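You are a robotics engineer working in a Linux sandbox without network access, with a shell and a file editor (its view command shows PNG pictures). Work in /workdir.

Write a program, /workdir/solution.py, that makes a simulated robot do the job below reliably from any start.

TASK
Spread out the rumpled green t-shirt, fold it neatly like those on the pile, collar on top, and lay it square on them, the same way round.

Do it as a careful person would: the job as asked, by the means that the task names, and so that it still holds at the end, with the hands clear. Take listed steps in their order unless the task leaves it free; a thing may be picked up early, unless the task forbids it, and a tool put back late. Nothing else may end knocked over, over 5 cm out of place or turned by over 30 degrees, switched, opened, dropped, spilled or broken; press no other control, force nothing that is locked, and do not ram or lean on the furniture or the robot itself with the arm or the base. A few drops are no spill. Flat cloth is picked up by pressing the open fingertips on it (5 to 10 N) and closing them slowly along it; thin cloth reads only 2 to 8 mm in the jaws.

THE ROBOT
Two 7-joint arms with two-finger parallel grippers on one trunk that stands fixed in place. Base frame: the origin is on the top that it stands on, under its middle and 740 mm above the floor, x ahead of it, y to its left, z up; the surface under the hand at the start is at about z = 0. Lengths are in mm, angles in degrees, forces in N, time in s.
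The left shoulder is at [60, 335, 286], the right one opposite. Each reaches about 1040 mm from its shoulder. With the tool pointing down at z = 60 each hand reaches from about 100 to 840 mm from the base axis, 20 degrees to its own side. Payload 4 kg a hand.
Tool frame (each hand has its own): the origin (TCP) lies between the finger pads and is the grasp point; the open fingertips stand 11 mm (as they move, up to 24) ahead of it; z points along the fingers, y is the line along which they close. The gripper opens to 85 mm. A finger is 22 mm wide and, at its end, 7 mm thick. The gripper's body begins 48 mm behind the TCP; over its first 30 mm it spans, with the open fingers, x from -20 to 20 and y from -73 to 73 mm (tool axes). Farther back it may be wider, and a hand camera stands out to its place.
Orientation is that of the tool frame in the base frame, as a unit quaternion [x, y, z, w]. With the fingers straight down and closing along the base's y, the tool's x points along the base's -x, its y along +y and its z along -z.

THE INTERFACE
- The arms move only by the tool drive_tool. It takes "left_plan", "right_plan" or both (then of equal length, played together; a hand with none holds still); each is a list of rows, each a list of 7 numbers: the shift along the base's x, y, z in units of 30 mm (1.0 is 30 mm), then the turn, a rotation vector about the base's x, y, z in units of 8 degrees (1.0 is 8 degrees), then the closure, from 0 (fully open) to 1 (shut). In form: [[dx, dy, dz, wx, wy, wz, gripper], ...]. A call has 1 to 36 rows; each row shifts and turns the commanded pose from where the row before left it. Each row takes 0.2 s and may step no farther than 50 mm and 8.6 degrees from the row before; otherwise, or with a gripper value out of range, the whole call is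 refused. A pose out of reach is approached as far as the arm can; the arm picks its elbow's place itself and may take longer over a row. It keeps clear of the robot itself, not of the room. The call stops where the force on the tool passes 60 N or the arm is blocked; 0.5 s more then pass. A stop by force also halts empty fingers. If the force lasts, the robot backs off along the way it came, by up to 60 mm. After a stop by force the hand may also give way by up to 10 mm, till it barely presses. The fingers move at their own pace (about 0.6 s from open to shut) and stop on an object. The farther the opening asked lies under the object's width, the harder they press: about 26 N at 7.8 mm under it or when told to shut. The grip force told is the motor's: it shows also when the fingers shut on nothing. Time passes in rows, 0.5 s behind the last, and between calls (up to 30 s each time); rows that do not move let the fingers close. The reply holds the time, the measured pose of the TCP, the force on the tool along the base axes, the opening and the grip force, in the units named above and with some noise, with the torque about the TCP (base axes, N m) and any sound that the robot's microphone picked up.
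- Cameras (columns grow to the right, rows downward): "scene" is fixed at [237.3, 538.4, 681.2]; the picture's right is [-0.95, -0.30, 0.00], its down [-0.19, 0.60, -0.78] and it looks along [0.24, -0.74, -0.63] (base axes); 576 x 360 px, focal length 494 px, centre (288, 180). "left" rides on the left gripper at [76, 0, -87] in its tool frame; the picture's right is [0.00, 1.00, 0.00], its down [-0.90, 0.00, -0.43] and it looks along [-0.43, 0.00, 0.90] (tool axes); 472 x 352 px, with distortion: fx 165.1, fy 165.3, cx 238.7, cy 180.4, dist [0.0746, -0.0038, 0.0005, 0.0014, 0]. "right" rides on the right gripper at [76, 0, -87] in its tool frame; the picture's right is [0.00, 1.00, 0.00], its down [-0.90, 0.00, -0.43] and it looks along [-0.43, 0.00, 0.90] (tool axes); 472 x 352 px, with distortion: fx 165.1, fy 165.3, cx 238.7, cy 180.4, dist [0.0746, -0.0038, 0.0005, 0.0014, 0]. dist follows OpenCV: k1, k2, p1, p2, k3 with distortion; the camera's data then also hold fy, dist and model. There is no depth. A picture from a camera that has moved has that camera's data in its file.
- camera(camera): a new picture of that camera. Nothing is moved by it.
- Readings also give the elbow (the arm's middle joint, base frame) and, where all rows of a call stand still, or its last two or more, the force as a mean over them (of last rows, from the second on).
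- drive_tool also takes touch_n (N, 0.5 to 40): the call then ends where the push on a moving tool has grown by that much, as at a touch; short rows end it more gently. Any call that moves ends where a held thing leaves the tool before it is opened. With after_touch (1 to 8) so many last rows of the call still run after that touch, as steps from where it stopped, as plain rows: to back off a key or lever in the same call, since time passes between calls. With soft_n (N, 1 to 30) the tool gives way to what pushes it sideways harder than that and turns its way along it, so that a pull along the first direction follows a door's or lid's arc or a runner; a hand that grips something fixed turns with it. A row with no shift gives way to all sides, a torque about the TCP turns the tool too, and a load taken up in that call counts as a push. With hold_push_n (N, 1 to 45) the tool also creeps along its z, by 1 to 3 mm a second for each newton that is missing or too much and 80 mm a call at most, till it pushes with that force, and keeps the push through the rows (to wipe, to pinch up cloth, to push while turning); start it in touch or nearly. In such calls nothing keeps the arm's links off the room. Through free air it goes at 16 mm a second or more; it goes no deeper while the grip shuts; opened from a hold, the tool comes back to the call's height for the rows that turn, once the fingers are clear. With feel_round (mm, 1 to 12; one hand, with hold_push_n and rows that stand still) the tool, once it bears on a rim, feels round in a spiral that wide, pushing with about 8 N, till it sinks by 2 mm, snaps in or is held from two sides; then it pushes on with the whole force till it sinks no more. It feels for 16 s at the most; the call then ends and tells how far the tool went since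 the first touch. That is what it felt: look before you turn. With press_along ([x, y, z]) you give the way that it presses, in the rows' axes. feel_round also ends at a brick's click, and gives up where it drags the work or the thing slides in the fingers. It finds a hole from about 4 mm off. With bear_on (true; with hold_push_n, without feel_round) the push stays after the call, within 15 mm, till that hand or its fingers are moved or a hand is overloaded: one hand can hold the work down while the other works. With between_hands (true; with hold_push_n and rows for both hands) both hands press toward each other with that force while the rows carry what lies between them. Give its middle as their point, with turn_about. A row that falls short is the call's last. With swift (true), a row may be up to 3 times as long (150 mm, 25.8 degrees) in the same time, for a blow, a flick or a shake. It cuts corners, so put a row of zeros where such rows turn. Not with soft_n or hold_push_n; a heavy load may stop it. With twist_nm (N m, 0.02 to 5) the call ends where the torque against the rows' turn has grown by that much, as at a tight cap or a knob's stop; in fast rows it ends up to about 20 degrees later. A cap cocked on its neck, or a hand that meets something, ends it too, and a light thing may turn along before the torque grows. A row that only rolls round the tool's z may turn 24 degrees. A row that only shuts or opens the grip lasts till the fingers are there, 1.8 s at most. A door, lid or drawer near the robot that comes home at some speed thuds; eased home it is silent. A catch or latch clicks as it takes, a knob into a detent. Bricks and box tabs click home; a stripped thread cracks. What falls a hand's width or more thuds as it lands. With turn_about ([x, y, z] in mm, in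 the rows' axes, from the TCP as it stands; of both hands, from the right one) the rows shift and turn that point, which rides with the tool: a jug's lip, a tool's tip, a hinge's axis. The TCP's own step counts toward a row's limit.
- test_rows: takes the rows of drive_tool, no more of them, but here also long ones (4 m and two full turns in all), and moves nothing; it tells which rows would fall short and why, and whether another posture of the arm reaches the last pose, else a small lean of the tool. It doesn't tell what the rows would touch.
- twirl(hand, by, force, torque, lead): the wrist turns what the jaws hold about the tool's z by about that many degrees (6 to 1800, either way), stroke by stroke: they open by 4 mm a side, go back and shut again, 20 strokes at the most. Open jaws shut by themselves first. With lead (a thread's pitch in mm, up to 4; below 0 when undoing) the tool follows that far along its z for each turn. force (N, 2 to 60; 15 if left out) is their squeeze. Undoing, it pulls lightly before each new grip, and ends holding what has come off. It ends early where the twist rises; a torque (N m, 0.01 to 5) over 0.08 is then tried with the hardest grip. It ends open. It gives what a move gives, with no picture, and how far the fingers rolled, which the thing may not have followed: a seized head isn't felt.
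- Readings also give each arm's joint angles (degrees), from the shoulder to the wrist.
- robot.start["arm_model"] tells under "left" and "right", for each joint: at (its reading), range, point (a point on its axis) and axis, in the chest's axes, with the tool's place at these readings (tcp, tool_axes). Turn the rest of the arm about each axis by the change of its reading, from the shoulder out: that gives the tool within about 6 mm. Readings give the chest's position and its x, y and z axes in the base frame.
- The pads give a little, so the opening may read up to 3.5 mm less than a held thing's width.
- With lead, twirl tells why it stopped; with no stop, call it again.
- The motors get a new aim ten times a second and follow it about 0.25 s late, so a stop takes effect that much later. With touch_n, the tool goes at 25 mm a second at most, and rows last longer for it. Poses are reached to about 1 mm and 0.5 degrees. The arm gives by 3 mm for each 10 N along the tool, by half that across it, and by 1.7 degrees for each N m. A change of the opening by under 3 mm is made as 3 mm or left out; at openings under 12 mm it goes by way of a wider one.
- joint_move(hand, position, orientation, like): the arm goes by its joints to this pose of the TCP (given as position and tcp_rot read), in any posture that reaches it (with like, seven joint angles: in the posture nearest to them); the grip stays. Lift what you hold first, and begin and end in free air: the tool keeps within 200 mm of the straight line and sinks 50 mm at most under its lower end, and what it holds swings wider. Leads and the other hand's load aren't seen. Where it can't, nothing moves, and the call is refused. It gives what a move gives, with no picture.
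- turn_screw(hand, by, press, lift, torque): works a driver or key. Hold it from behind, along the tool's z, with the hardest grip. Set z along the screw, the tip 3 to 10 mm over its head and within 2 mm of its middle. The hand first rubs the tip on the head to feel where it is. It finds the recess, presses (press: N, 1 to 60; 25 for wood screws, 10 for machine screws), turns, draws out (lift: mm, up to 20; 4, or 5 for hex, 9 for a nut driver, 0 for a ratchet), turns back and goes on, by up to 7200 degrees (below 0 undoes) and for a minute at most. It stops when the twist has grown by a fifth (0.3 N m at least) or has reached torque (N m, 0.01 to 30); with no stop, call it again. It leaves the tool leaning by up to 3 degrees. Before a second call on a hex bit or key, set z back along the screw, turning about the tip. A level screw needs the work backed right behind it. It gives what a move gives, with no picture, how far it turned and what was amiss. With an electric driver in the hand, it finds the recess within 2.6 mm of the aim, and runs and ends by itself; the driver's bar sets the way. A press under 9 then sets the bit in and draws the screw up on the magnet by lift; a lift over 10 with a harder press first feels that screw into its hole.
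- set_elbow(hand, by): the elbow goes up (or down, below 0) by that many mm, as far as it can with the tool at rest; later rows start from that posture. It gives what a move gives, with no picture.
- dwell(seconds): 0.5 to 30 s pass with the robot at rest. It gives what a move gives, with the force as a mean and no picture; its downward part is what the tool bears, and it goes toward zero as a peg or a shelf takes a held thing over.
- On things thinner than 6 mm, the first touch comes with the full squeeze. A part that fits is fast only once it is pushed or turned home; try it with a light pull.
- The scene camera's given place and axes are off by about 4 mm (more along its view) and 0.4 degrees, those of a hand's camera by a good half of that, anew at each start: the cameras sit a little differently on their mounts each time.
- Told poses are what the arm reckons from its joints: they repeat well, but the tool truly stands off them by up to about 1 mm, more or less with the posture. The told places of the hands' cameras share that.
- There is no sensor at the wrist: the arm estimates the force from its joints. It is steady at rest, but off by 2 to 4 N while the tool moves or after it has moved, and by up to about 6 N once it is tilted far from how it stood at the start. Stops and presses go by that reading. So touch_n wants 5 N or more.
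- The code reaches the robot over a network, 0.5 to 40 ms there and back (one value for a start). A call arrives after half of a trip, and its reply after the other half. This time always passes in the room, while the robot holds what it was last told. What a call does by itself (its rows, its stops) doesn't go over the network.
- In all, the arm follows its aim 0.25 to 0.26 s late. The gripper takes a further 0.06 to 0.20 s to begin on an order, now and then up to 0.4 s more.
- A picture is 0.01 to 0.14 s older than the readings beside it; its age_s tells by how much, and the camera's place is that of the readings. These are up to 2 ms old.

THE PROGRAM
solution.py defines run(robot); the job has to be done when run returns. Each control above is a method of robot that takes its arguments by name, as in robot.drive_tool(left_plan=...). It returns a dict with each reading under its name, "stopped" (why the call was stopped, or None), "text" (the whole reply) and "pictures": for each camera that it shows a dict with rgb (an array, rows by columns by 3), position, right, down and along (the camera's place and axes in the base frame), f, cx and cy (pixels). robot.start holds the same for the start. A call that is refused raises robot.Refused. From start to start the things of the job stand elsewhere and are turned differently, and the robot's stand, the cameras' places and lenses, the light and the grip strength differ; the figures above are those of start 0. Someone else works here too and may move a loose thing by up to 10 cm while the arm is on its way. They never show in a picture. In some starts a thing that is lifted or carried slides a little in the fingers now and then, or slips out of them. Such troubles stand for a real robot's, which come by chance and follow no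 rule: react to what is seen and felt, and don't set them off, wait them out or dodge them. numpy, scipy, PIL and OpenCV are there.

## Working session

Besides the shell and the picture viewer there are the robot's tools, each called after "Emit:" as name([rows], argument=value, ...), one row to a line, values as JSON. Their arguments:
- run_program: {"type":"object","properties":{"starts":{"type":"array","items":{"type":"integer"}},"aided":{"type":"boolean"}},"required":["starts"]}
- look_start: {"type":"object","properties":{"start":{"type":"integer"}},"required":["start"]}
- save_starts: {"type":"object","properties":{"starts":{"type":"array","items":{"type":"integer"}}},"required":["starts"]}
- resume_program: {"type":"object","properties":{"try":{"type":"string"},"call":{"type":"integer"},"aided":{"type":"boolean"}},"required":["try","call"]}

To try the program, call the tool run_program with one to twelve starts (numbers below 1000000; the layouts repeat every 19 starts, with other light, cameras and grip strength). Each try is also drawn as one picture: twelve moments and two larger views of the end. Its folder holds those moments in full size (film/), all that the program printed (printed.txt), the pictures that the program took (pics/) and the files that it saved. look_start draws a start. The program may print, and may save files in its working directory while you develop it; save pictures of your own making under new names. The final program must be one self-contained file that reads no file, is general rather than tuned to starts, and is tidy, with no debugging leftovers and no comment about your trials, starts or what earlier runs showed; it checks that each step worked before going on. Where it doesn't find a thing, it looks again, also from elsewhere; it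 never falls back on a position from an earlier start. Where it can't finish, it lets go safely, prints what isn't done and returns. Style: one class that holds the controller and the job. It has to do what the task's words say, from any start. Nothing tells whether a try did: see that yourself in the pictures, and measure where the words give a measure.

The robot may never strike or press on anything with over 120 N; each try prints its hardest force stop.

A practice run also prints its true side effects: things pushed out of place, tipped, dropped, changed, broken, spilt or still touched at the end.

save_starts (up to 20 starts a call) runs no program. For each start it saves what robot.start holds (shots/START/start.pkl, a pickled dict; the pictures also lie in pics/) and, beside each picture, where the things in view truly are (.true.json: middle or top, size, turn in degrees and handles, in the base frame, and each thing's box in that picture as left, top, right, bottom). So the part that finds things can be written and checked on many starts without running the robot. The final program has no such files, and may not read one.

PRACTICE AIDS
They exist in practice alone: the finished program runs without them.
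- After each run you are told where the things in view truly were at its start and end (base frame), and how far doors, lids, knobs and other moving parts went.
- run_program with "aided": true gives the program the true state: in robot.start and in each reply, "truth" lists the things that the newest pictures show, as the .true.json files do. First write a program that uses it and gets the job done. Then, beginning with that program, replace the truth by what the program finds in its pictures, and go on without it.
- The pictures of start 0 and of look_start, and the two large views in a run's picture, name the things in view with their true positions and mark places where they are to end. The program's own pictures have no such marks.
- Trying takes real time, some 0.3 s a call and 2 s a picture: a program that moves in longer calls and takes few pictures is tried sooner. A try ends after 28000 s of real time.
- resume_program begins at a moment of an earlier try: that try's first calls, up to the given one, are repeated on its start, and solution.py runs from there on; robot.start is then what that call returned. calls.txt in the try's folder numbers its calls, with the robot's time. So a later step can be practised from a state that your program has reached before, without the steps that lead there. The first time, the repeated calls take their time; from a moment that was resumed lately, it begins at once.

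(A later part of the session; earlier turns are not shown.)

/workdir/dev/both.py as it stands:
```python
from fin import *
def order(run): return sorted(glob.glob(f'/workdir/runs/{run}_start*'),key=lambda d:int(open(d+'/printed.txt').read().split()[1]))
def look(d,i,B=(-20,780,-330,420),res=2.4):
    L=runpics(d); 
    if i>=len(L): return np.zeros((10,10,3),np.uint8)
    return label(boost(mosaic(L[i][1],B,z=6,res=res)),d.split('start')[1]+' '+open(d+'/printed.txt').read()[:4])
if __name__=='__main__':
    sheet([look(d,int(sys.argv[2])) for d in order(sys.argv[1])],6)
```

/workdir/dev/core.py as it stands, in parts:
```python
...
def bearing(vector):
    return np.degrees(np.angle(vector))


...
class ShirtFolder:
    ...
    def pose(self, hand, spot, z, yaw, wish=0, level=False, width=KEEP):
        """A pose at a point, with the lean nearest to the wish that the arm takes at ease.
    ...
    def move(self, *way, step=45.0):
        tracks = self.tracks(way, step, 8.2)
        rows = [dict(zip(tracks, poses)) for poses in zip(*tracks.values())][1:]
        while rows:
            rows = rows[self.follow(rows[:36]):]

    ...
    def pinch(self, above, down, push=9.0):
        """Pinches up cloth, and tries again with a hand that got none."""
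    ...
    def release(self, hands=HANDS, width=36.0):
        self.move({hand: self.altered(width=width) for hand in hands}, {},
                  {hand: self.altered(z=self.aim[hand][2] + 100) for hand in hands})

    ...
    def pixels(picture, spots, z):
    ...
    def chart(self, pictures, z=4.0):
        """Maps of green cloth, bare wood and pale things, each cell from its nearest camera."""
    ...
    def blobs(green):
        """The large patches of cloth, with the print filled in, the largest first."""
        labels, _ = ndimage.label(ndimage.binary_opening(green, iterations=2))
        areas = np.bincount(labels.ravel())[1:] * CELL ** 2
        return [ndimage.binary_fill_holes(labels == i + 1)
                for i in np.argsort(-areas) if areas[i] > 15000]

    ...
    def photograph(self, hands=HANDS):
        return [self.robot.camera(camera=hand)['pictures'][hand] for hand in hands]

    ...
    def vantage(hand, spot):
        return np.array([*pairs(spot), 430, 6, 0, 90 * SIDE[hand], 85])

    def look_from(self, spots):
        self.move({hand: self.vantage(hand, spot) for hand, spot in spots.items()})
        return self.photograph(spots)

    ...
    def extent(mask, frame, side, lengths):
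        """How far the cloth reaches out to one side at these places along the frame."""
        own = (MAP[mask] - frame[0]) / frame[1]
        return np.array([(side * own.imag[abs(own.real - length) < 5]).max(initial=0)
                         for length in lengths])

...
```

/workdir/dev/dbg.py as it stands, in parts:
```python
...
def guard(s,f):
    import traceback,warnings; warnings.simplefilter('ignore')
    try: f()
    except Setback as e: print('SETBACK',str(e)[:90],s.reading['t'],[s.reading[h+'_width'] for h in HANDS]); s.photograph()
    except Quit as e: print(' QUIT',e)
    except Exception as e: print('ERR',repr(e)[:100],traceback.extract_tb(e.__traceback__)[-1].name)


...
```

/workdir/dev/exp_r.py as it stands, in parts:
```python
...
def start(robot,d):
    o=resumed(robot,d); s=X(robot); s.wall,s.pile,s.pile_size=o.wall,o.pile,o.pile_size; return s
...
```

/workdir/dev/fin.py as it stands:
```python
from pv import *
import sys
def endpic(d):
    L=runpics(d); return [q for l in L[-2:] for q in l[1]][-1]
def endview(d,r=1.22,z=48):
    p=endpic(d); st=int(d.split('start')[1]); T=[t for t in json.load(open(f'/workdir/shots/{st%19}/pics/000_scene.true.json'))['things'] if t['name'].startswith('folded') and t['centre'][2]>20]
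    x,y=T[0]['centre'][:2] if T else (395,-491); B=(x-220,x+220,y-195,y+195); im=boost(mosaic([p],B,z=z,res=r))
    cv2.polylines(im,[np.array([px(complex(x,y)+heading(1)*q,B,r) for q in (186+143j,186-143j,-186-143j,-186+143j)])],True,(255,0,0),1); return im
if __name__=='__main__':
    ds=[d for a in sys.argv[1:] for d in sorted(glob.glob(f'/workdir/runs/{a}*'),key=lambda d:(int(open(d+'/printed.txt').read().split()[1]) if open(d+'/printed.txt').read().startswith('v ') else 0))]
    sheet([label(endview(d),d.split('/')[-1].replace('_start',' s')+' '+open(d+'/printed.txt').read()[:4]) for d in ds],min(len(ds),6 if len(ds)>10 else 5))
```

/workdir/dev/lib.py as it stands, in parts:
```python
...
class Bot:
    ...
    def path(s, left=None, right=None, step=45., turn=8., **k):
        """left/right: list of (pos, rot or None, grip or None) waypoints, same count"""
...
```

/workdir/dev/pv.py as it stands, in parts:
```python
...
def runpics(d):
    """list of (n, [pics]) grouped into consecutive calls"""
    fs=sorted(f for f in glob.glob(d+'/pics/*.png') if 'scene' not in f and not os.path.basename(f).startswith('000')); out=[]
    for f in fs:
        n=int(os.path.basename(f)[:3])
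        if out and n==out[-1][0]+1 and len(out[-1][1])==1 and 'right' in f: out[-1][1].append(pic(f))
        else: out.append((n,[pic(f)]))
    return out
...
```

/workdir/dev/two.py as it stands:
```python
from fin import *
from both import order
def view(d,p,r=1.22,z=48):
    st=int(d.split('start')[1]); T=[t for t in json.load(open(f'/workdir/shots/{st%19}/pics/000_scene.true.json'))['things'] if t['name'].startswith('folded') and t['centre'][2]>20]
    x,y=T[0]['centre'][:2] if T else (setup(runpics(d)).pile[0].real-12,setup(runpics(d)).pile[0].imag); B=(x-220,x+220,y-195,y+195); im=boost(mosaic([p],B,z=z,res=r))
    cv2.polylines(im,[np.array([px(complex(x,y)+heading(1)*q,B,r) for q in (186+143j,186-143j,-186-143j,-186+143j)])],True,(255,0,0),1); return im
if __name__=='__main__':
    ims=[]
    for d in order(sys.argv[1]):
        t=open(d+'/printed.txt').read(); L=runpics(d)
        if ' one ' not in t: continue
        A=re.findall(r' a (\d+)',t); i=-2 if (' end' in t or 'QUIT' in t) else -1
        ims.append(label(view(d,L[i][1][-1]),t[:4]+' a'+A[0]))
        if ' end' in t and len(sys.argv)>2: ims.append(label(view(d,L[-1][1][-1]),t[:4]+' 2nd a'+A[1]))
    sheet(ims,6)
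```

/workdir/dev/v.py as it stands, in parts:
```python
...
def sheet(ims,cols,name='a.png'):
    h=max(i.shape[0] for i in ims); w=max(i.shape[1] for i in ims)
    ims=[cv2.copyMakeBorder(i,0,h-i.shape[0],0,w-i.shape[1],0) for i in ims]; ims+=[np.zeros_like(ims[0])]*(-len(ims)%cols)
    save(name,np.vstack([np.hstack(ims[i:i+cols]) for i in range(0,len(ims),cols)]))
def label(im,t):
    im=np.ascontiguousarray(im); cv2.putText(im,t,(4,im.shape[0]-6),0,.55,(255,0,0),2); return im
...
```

View /workdir/dev/a.png

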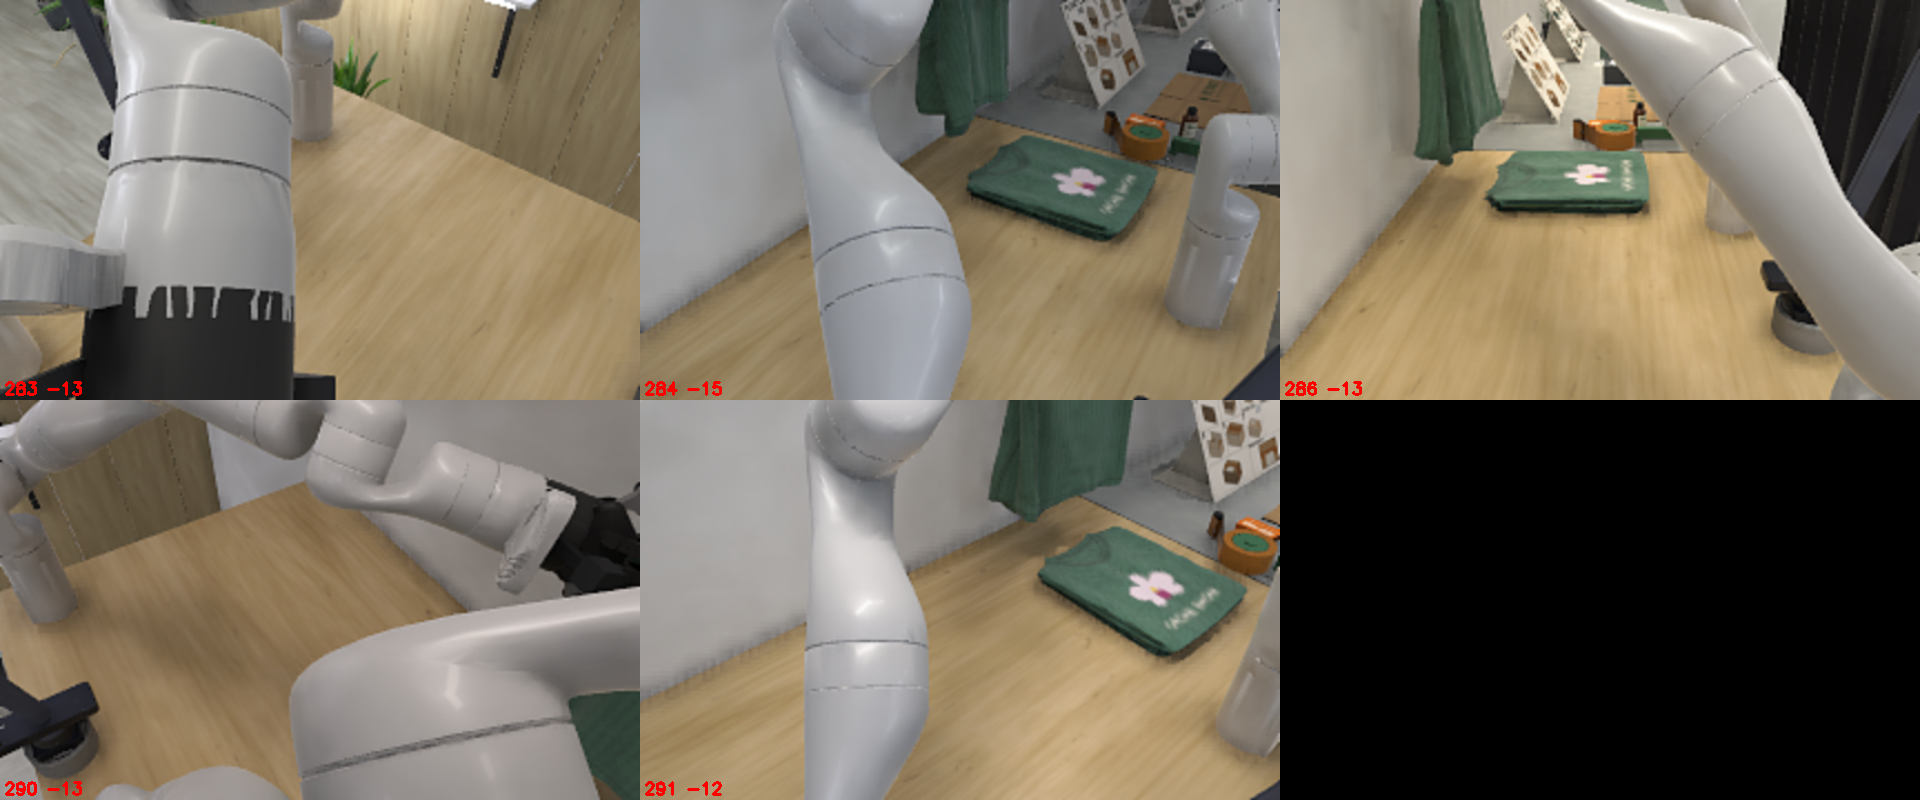

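```bash
cd /workdir/dev; cat > exp_s.py <<'E'
import sys; sys.path.insert(0,'/workdir/dev')
from exp_r import *
H='right'
def look(s,tag=''):
    p=s.look_from({H:complex(425,s.pile[0].imag)})
    green,_,pale,_=s.chart(p,44.); mask=s.blobs(green)[0]
    f=(s.pile[0]+s.pile[1]*190,s.pile[1]); A=(-80,-130,-200,-280,-340)
    print('\n'+tag,'L',s.extent(mask,f,1,A).astype(int),'R',s.extent(mask,f,-1,A).astype(int),end=''); s.tr('')
    return mask,f
def at(f,side,along,lat): return f[0]+f[1]*complex(along,side*lat)
def push(s,f,side,along,edge,goal,width=70):
    ahead=17; y=bearing(f[1])-90
    P=lambda lat,z: s.pose(H,at(f,side,along,lat+11),z+ahead,y,0,True,width)
    s.move({H:P(edge+15,130)},{H:P(edge+15,30)}); s.move({H:P(152,41)},{H:P(goal,43)},{},{H:P(goal+20,50)},step=8); s.move({H:P(goal+20,130)})
def grab(s,f,side,along,lat,path,width,push,z0,pleat=0):
    y=bearing(f[1])-180+pleat
    d=s.pose(H,at(f,side,along,lat),z0,y,0,True,width)
    s.pinch({H:d+[0,0,70,0,0,0,0]},{H:d},push); z=s.aim[H][2]; print(f' z{z:.0f}',end='')
    s.move(*[{H:s.pose(H,at(f,side,along+da,lat+dl),z+dz,y,0,True)} for da,dl,dz in path],step=14); s.release([H],width)
def topedge(s,mask,f,side,lat):
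    o=(MAP[mask]-f[0])/f[1]; return o.real[abs(side*o.imag-lat)<4].max()
def run(robot):
    s=start(robot,'044_start293')
    def job():
        m,f=look(s,'0')
        e=s.extent(m,f,1,(-110,))[0]
        push(s,f,1,-115,e,125)
        m,f=look(s,'push')
        e=s.extent(m,f,-1,(-95,))[0]
        grab(s,f,-1,-95,e-18,[(0,0,10),(0,-45,10),(0,-45,4)],44,7,72)
        m,f=look(s,'in')
        t=topedge(s,m,f,-1,85)
        grab(s,f,-1,t-18,85,[(0,0,10),(0,40,14),(0,40,5)],30,6,70)
        look(s,'out')
    guard(s,job)
E
cat > tl.py <<'E'
from two import *
ims=[]
for r in sys.argv[1:]:
    d=glob.glob(f'/workdir/runs/{r}_start*')[0]; L=runpics(d)
    ims+=[label(view(d,l[-1],z=44),r+' '+str(i)) for i,(n,l) in enumerate(L)][1:]
sheet(ims,min(6,len(ims)))
E
cp exp_s.py ../solution.py
```

```text
(no output)
```

Emit:
resume_program(try="044_start293", call=60, aided=true)

```text
start 293: the program ran to its end; ended at 173 s after 21 calls; force stops 0; side effects: none; picture: runs/046_start293/film.png
truly, at the start (base frame, mm): green t-shirt middle [356.0, 41.0, 9.0], its own corners (two of the hem, then the upper outer ends) [[294.0, -92.0, 10.0], [449.0, -38.0, 38.0], [446.0, -227.0, 1.0], [261.0, 9.0, 7.0]], the middle of its top edge [564.0, 140.0, 2.0], 39% lying open; folded green t-shirt middle [395.0, -491.0, 29.0], turned -89.0 degrees; folded green t-shirt middle [413.0, -498.0, 9.0], turned -91.0 degrees
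truly, at the end (base frame, mm): green t-shirt middle [364.0, -485.0, 53.0], its own corners (two of the hem, then the upper outer ends) [[481.0, -337.0, 50.0], [478.0, -532.0, 46.0], [464.0, -493.0, 46.0], [452.0, -467.0, 57.0]], the middle of its top edge [550.0, -492.0, 41.0], 31% lying open; folded green t-shirt middle [385.0, -473.0, 29.0], turned -83.0 degrees; folded green t-shirt middle [411.0, -493.0, 9.0], turned -90.0 degrees

0 L [149 158 158 148 135] R [156 161 157 149 140] t126 o0.31 z78| 
push L [141 150 154 148 135] R [156 163 159 149 140] t135 o0.3 z84|  p 7.2 z66
in L [165 178 174 164 145] R [128 139 141 137 132] t157 o0.31 z81|  p 1.9 z64
out L [165 178 174 164 145] R [136 143 141 137 132] t173 o0.31 z84|
```

```bash
cd /workdir/dev; python tl.py 046
```

```text
(no output)
```

View /workdir/dev/a.png

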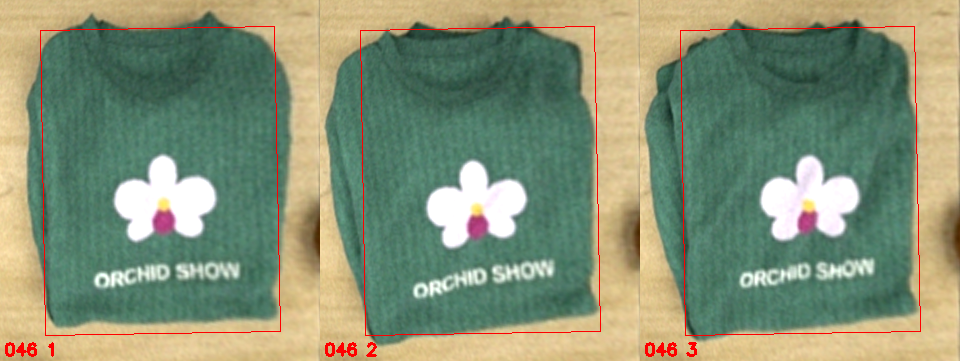

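```bash
cd /workdir/dev
python - <<'E'
import re
t=open('exp_s.py').read()
t=t[:t.index("    def job():")]+'''    def job():
        m,f=look(s,'0')
        push(s,f,1,-125,160,110); m,f=look(s,'push')
        push(s,f,1,-175,160,110); push(s,f,1,-125,160,100); m,f=look(s,'push2')
        e=s.extent(m,f,-1,(-120,))[0]
        grab(s,f,-1,-120,e-20,[(0,0,45),(0,-60,45),(0,-45,12)],44,7,72)
        m,f=look(s,'in')
    guard(s,job)
'''
open('exp_s.py','w').write(t)
E
cp exp_s.py ../solution.py
```

```text
(no output)
```

Emit:
resume_program(try="044_start293", call=60, aided=true)

```text
start 293: the program ran to its end; ended at 173 s after 22 calls; force stops 0; side effects: none; picture: runs/047_start293/film.png
truly, at the start (base frame, mm): green t-shirt middle [356.0, 41.0, 9.0], its own corners (two of the hem, then the upper outer ends) [[294.0, -92.0, 10.0], [449.0, -38.0, 38.0], [446.0, -227.0, 1.0], [261.0, 9.0, 7.0]], the middle of its top edge [564.0, 140.0, 2.0], 39% lying open; folded green t-shirt middle [395.0, -491.0, 29.0], turned -89.0 degrees; folded green t-shirt middle [413.0, -498.0, 9.0], turned -91.0 degrees
truly, at the end (base frame, mm): green t-shirt middle [372.0, -498.0, 54.0], its own corners (two of the hem, then the upper outer ends) [[504.0, -389.0, 50.0], [487.0, -566.0, 44.0], [471.0, -518.0, 44.0], [462.0, -495.0, 57.0]], the middle of its top edge [555.0, -498.0, 41.0], 28% lying open; folded green t-shirt middle [395.0, -491.0, 29.0], turned -89.0 degrees; folded green t-shirt middle [413.0, -498.0, 9.0], turned -91.0 degrees
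truly, parts that move: plant carton left top flap turns from 90 (shut) to 0 (open) degrees: 0 at the start, 0 to 0 on the way, 0 at the end

0 L [149 158 158 148 135] R [156 161 157 149 140] t127 o0.31 z78| 
push L [135 140 140 144 135] R [156 163 157 149 140] t136 o0.3 z86| 
push2 L [135 134 136 142 135] R [156 163 157 149 140] t154 o0.29 z88|  p 4.8 z68
in L [135 132 136 142 135] R [136 143 147 147 144] t173 o0.28 z88|
```

```bash
cd /workdir/dev; python tl.py 047
```

```text
(no output)
```

View /workdir/dev/a.png

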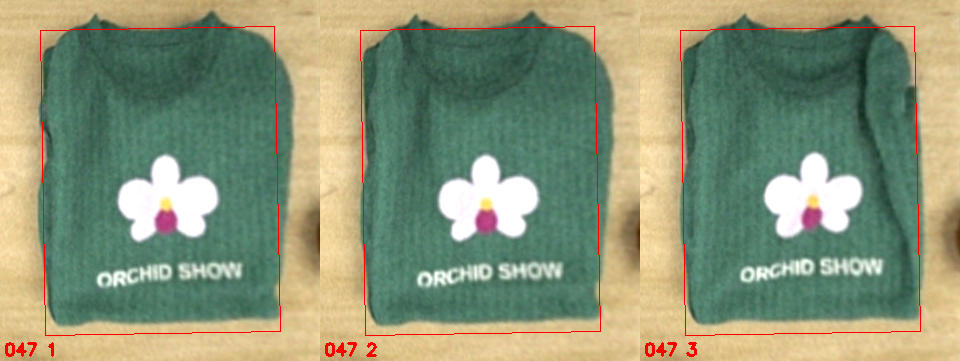

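```bash
cd /workdir/dev
python - <<'E'
t=open('exp_s.py').read()
t=t[:t.index("    def job():")]+'''    def job():
        m,f=look(s,'0'); stereo(s)
        push(s,f,1,-150,160,116); push(s,f,-1,-135,163,116); m,f=look(s,'push'); stereo(s)
    guard(s,job)
def stereo(s):
    for d in (-40+130j,-40-70j,90+30j):
        p=s.vantage(H,s.pile[0]+d-70j); p[2]=270; s.move({H:p}); s.photograph([H])
'''
open('exp_s.py','w').write(t)
E
cp exp_s.py ../solution.py
cat > hm.py <<'E'
from me import *
def height(pics,c,res=2.,zs=np.arange(-4,104,2.)):
    X=np.arange(215,-215,-res)[:,None]+1j*np.arange(185,-185,-res); G=c+X; cost=[]
    gray=[]
    for p in pics:
        g=np.log(p['rgb'].astype(np.float32).mean(2)+5); g=cv2.GaussianBlur(g,(0,0),.7)-cv2.GaussianBlur(g,(0,0),5)
        free=np.ones(g.shape,np.uint8); cv2.fillPoly(free,[FINGERS],0); gray.append((g,free))
    B=lambda a: cv2.GaussianBlur(a,(0,0),3.2)
    for z in zs:
        W=[]
        for p,(g,free) in zip(pics,gray):
            u,v=ShirtFolder.pixels(p,G,z); W.append((cv2.remap(g,u,v,cv2.INTER_LINEAR),cv2.remap(free,u,v,cv2.INTER_NEAREST).astype(np.float32)))
        num=0; den=1e-3
        for (a,ma),(b,mb) in itertools.combinations(W,2):
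            m=ma*mb; num=num+m*B(a*b*m)/np.sqrt(B(a*a*m)*B(b*b*m)+1e-9); den=den+m
        cost.append(1-num/den)
    C=np.array(cost); S=0
    for ax,fl in ((1,0),(1,1),(2,0),(2,1)):
        A=np.moveaxis(C,ax,0)[::-1 if fl else 1].copy()
        for i in range(1,len(A)):
            q=A[i-1]; m=q.min(0); n=np.minimum(np.r_[q[1:],q[-1:]],np.r_[q[:1],q[:-1]])
            A[i]+=np.minimum(np.minimum(q,n+.12),m+2.5)-m
        S=S+np.moveaxis(A[::-1 if fl else 1],0,ax)
    return cv2.GaussianBlur(ndimage.median_filter(zs[S.argmin(0)],5),(0,0),1.2)
def paint(h,name):
    im=cv2.applyColorMap(np.clip((h-30)/60*255,0,255).astype(np.uint8),cv2.COLORMAP_TURBO)[...,::-1]
    im=cv2.resize(im,None,fx=1.7,fy=1.7); return label(im.copy(),name)
if __name__=='__main__':
    d=glob.glob(f'/workdir/runs/{sys.argv[1]}_start*')[0]; st=int(d.split('start')[1]); c=complex(*P.get(st%19,(395,-491))); L=[l[-1] for n,l in runpics(d)]; ims=[]
    from two import view
    for i in range(0,len(L),4):
        h=height(L[i:i+4],c); ims+=[label(view(d,L[i],z=44),str(i)),paint(h,'30..90')]
        print(h[70,15:-15:8].astype(int)); print(h[10:-10:10,92].astype(int))
    sheet(ims,min(len(ims),6))
E
```

```text
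(no output)
```

Emit:
resume_program(try="044_start293", call=60, aided=true)

```text
start 293: the program ran to its end; ended at 155 s after 22 calls; force stops 0; side effects: none; picture: runs/048_start293/film.png
truly, at the start (base frame, mm): green t-shirt middle [356.0, 41.0, 9.0], its own corners (two of the hem, then the upper outer ends) [[294.0, -92.0, 10.0], [449.0, -38.0, 38.0], [446.0, -227.0, 1.0], [261.0, 9.0, 7.0]], the middle of its top edge [564.0, 140.0, 2.0], 39% lying open; folded green t-shirt middle [395.0, -491.0, 29.0], turned -89.0 degrees; folded green t-shirt middle [413.0, -498.0, 9.0], turned -91.0 degrees
truly, at the end (base frame, mm): green t-shirt middle [372.0, -494.0, 54.0], its own corners (two of the hem, then the upper outer ends) [[506.0, -370.0, 49.0], [482.0, -549.0, 48.0], [472.0, -510.0, 46.0], [463.0, -491.0, 56.0]], the middle of its top edge [557.0, -483.0, 41.0], 29% lying open; folded green t-shirt middle [395.0, -491.0, 29.0], turned -89.0 degrees; folded green t-shirt middle [413.0, -498.0, 9.0], turned -91.0 degrees; green tape gun middle [257.0, -771.0, 29.0], turned 2.0 degrees
truly, parts that move: plant carton left top flap turns from 90 (shut) to 0 (open) degrees: 0 at the start, 0 to 0 on the way, 0 at the end; plant carton front top flap turns from 90 (shut) to 0 (open) degrees: 0 at the start, 0 to 0 on the way, 0 at the end; plant carton left wall turns from 90 (shut) to 0 (open) degrees: 2 at the start, 2 to 2 on the way, 2 at the end

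0 L [149 158 158 148 135] R [156 161 157 147 138] t126 o0.31 z78| 
push L [137 138 136 144 135] R [144 145 147 145 138] t148 o0.29 z86|
```

```bash
cd /workdir/dev; python hm.py 048
```

```text
[57 74 73 67 64 63 64 64 64 67 70 72 72 72 70 70 70 70 65 49]
[13 35 41 42 44 57 68 73 70 66 65 62 62 61 59 57 54 57 65 64]
[47 59 36 76 65 61 63 63 62 63 72 75 75 75 74 74 73 72 70 65]
[13 35 41 42 46 56 69 72 68 64 65 62 62 61 59 56 54 56 63 63]
```

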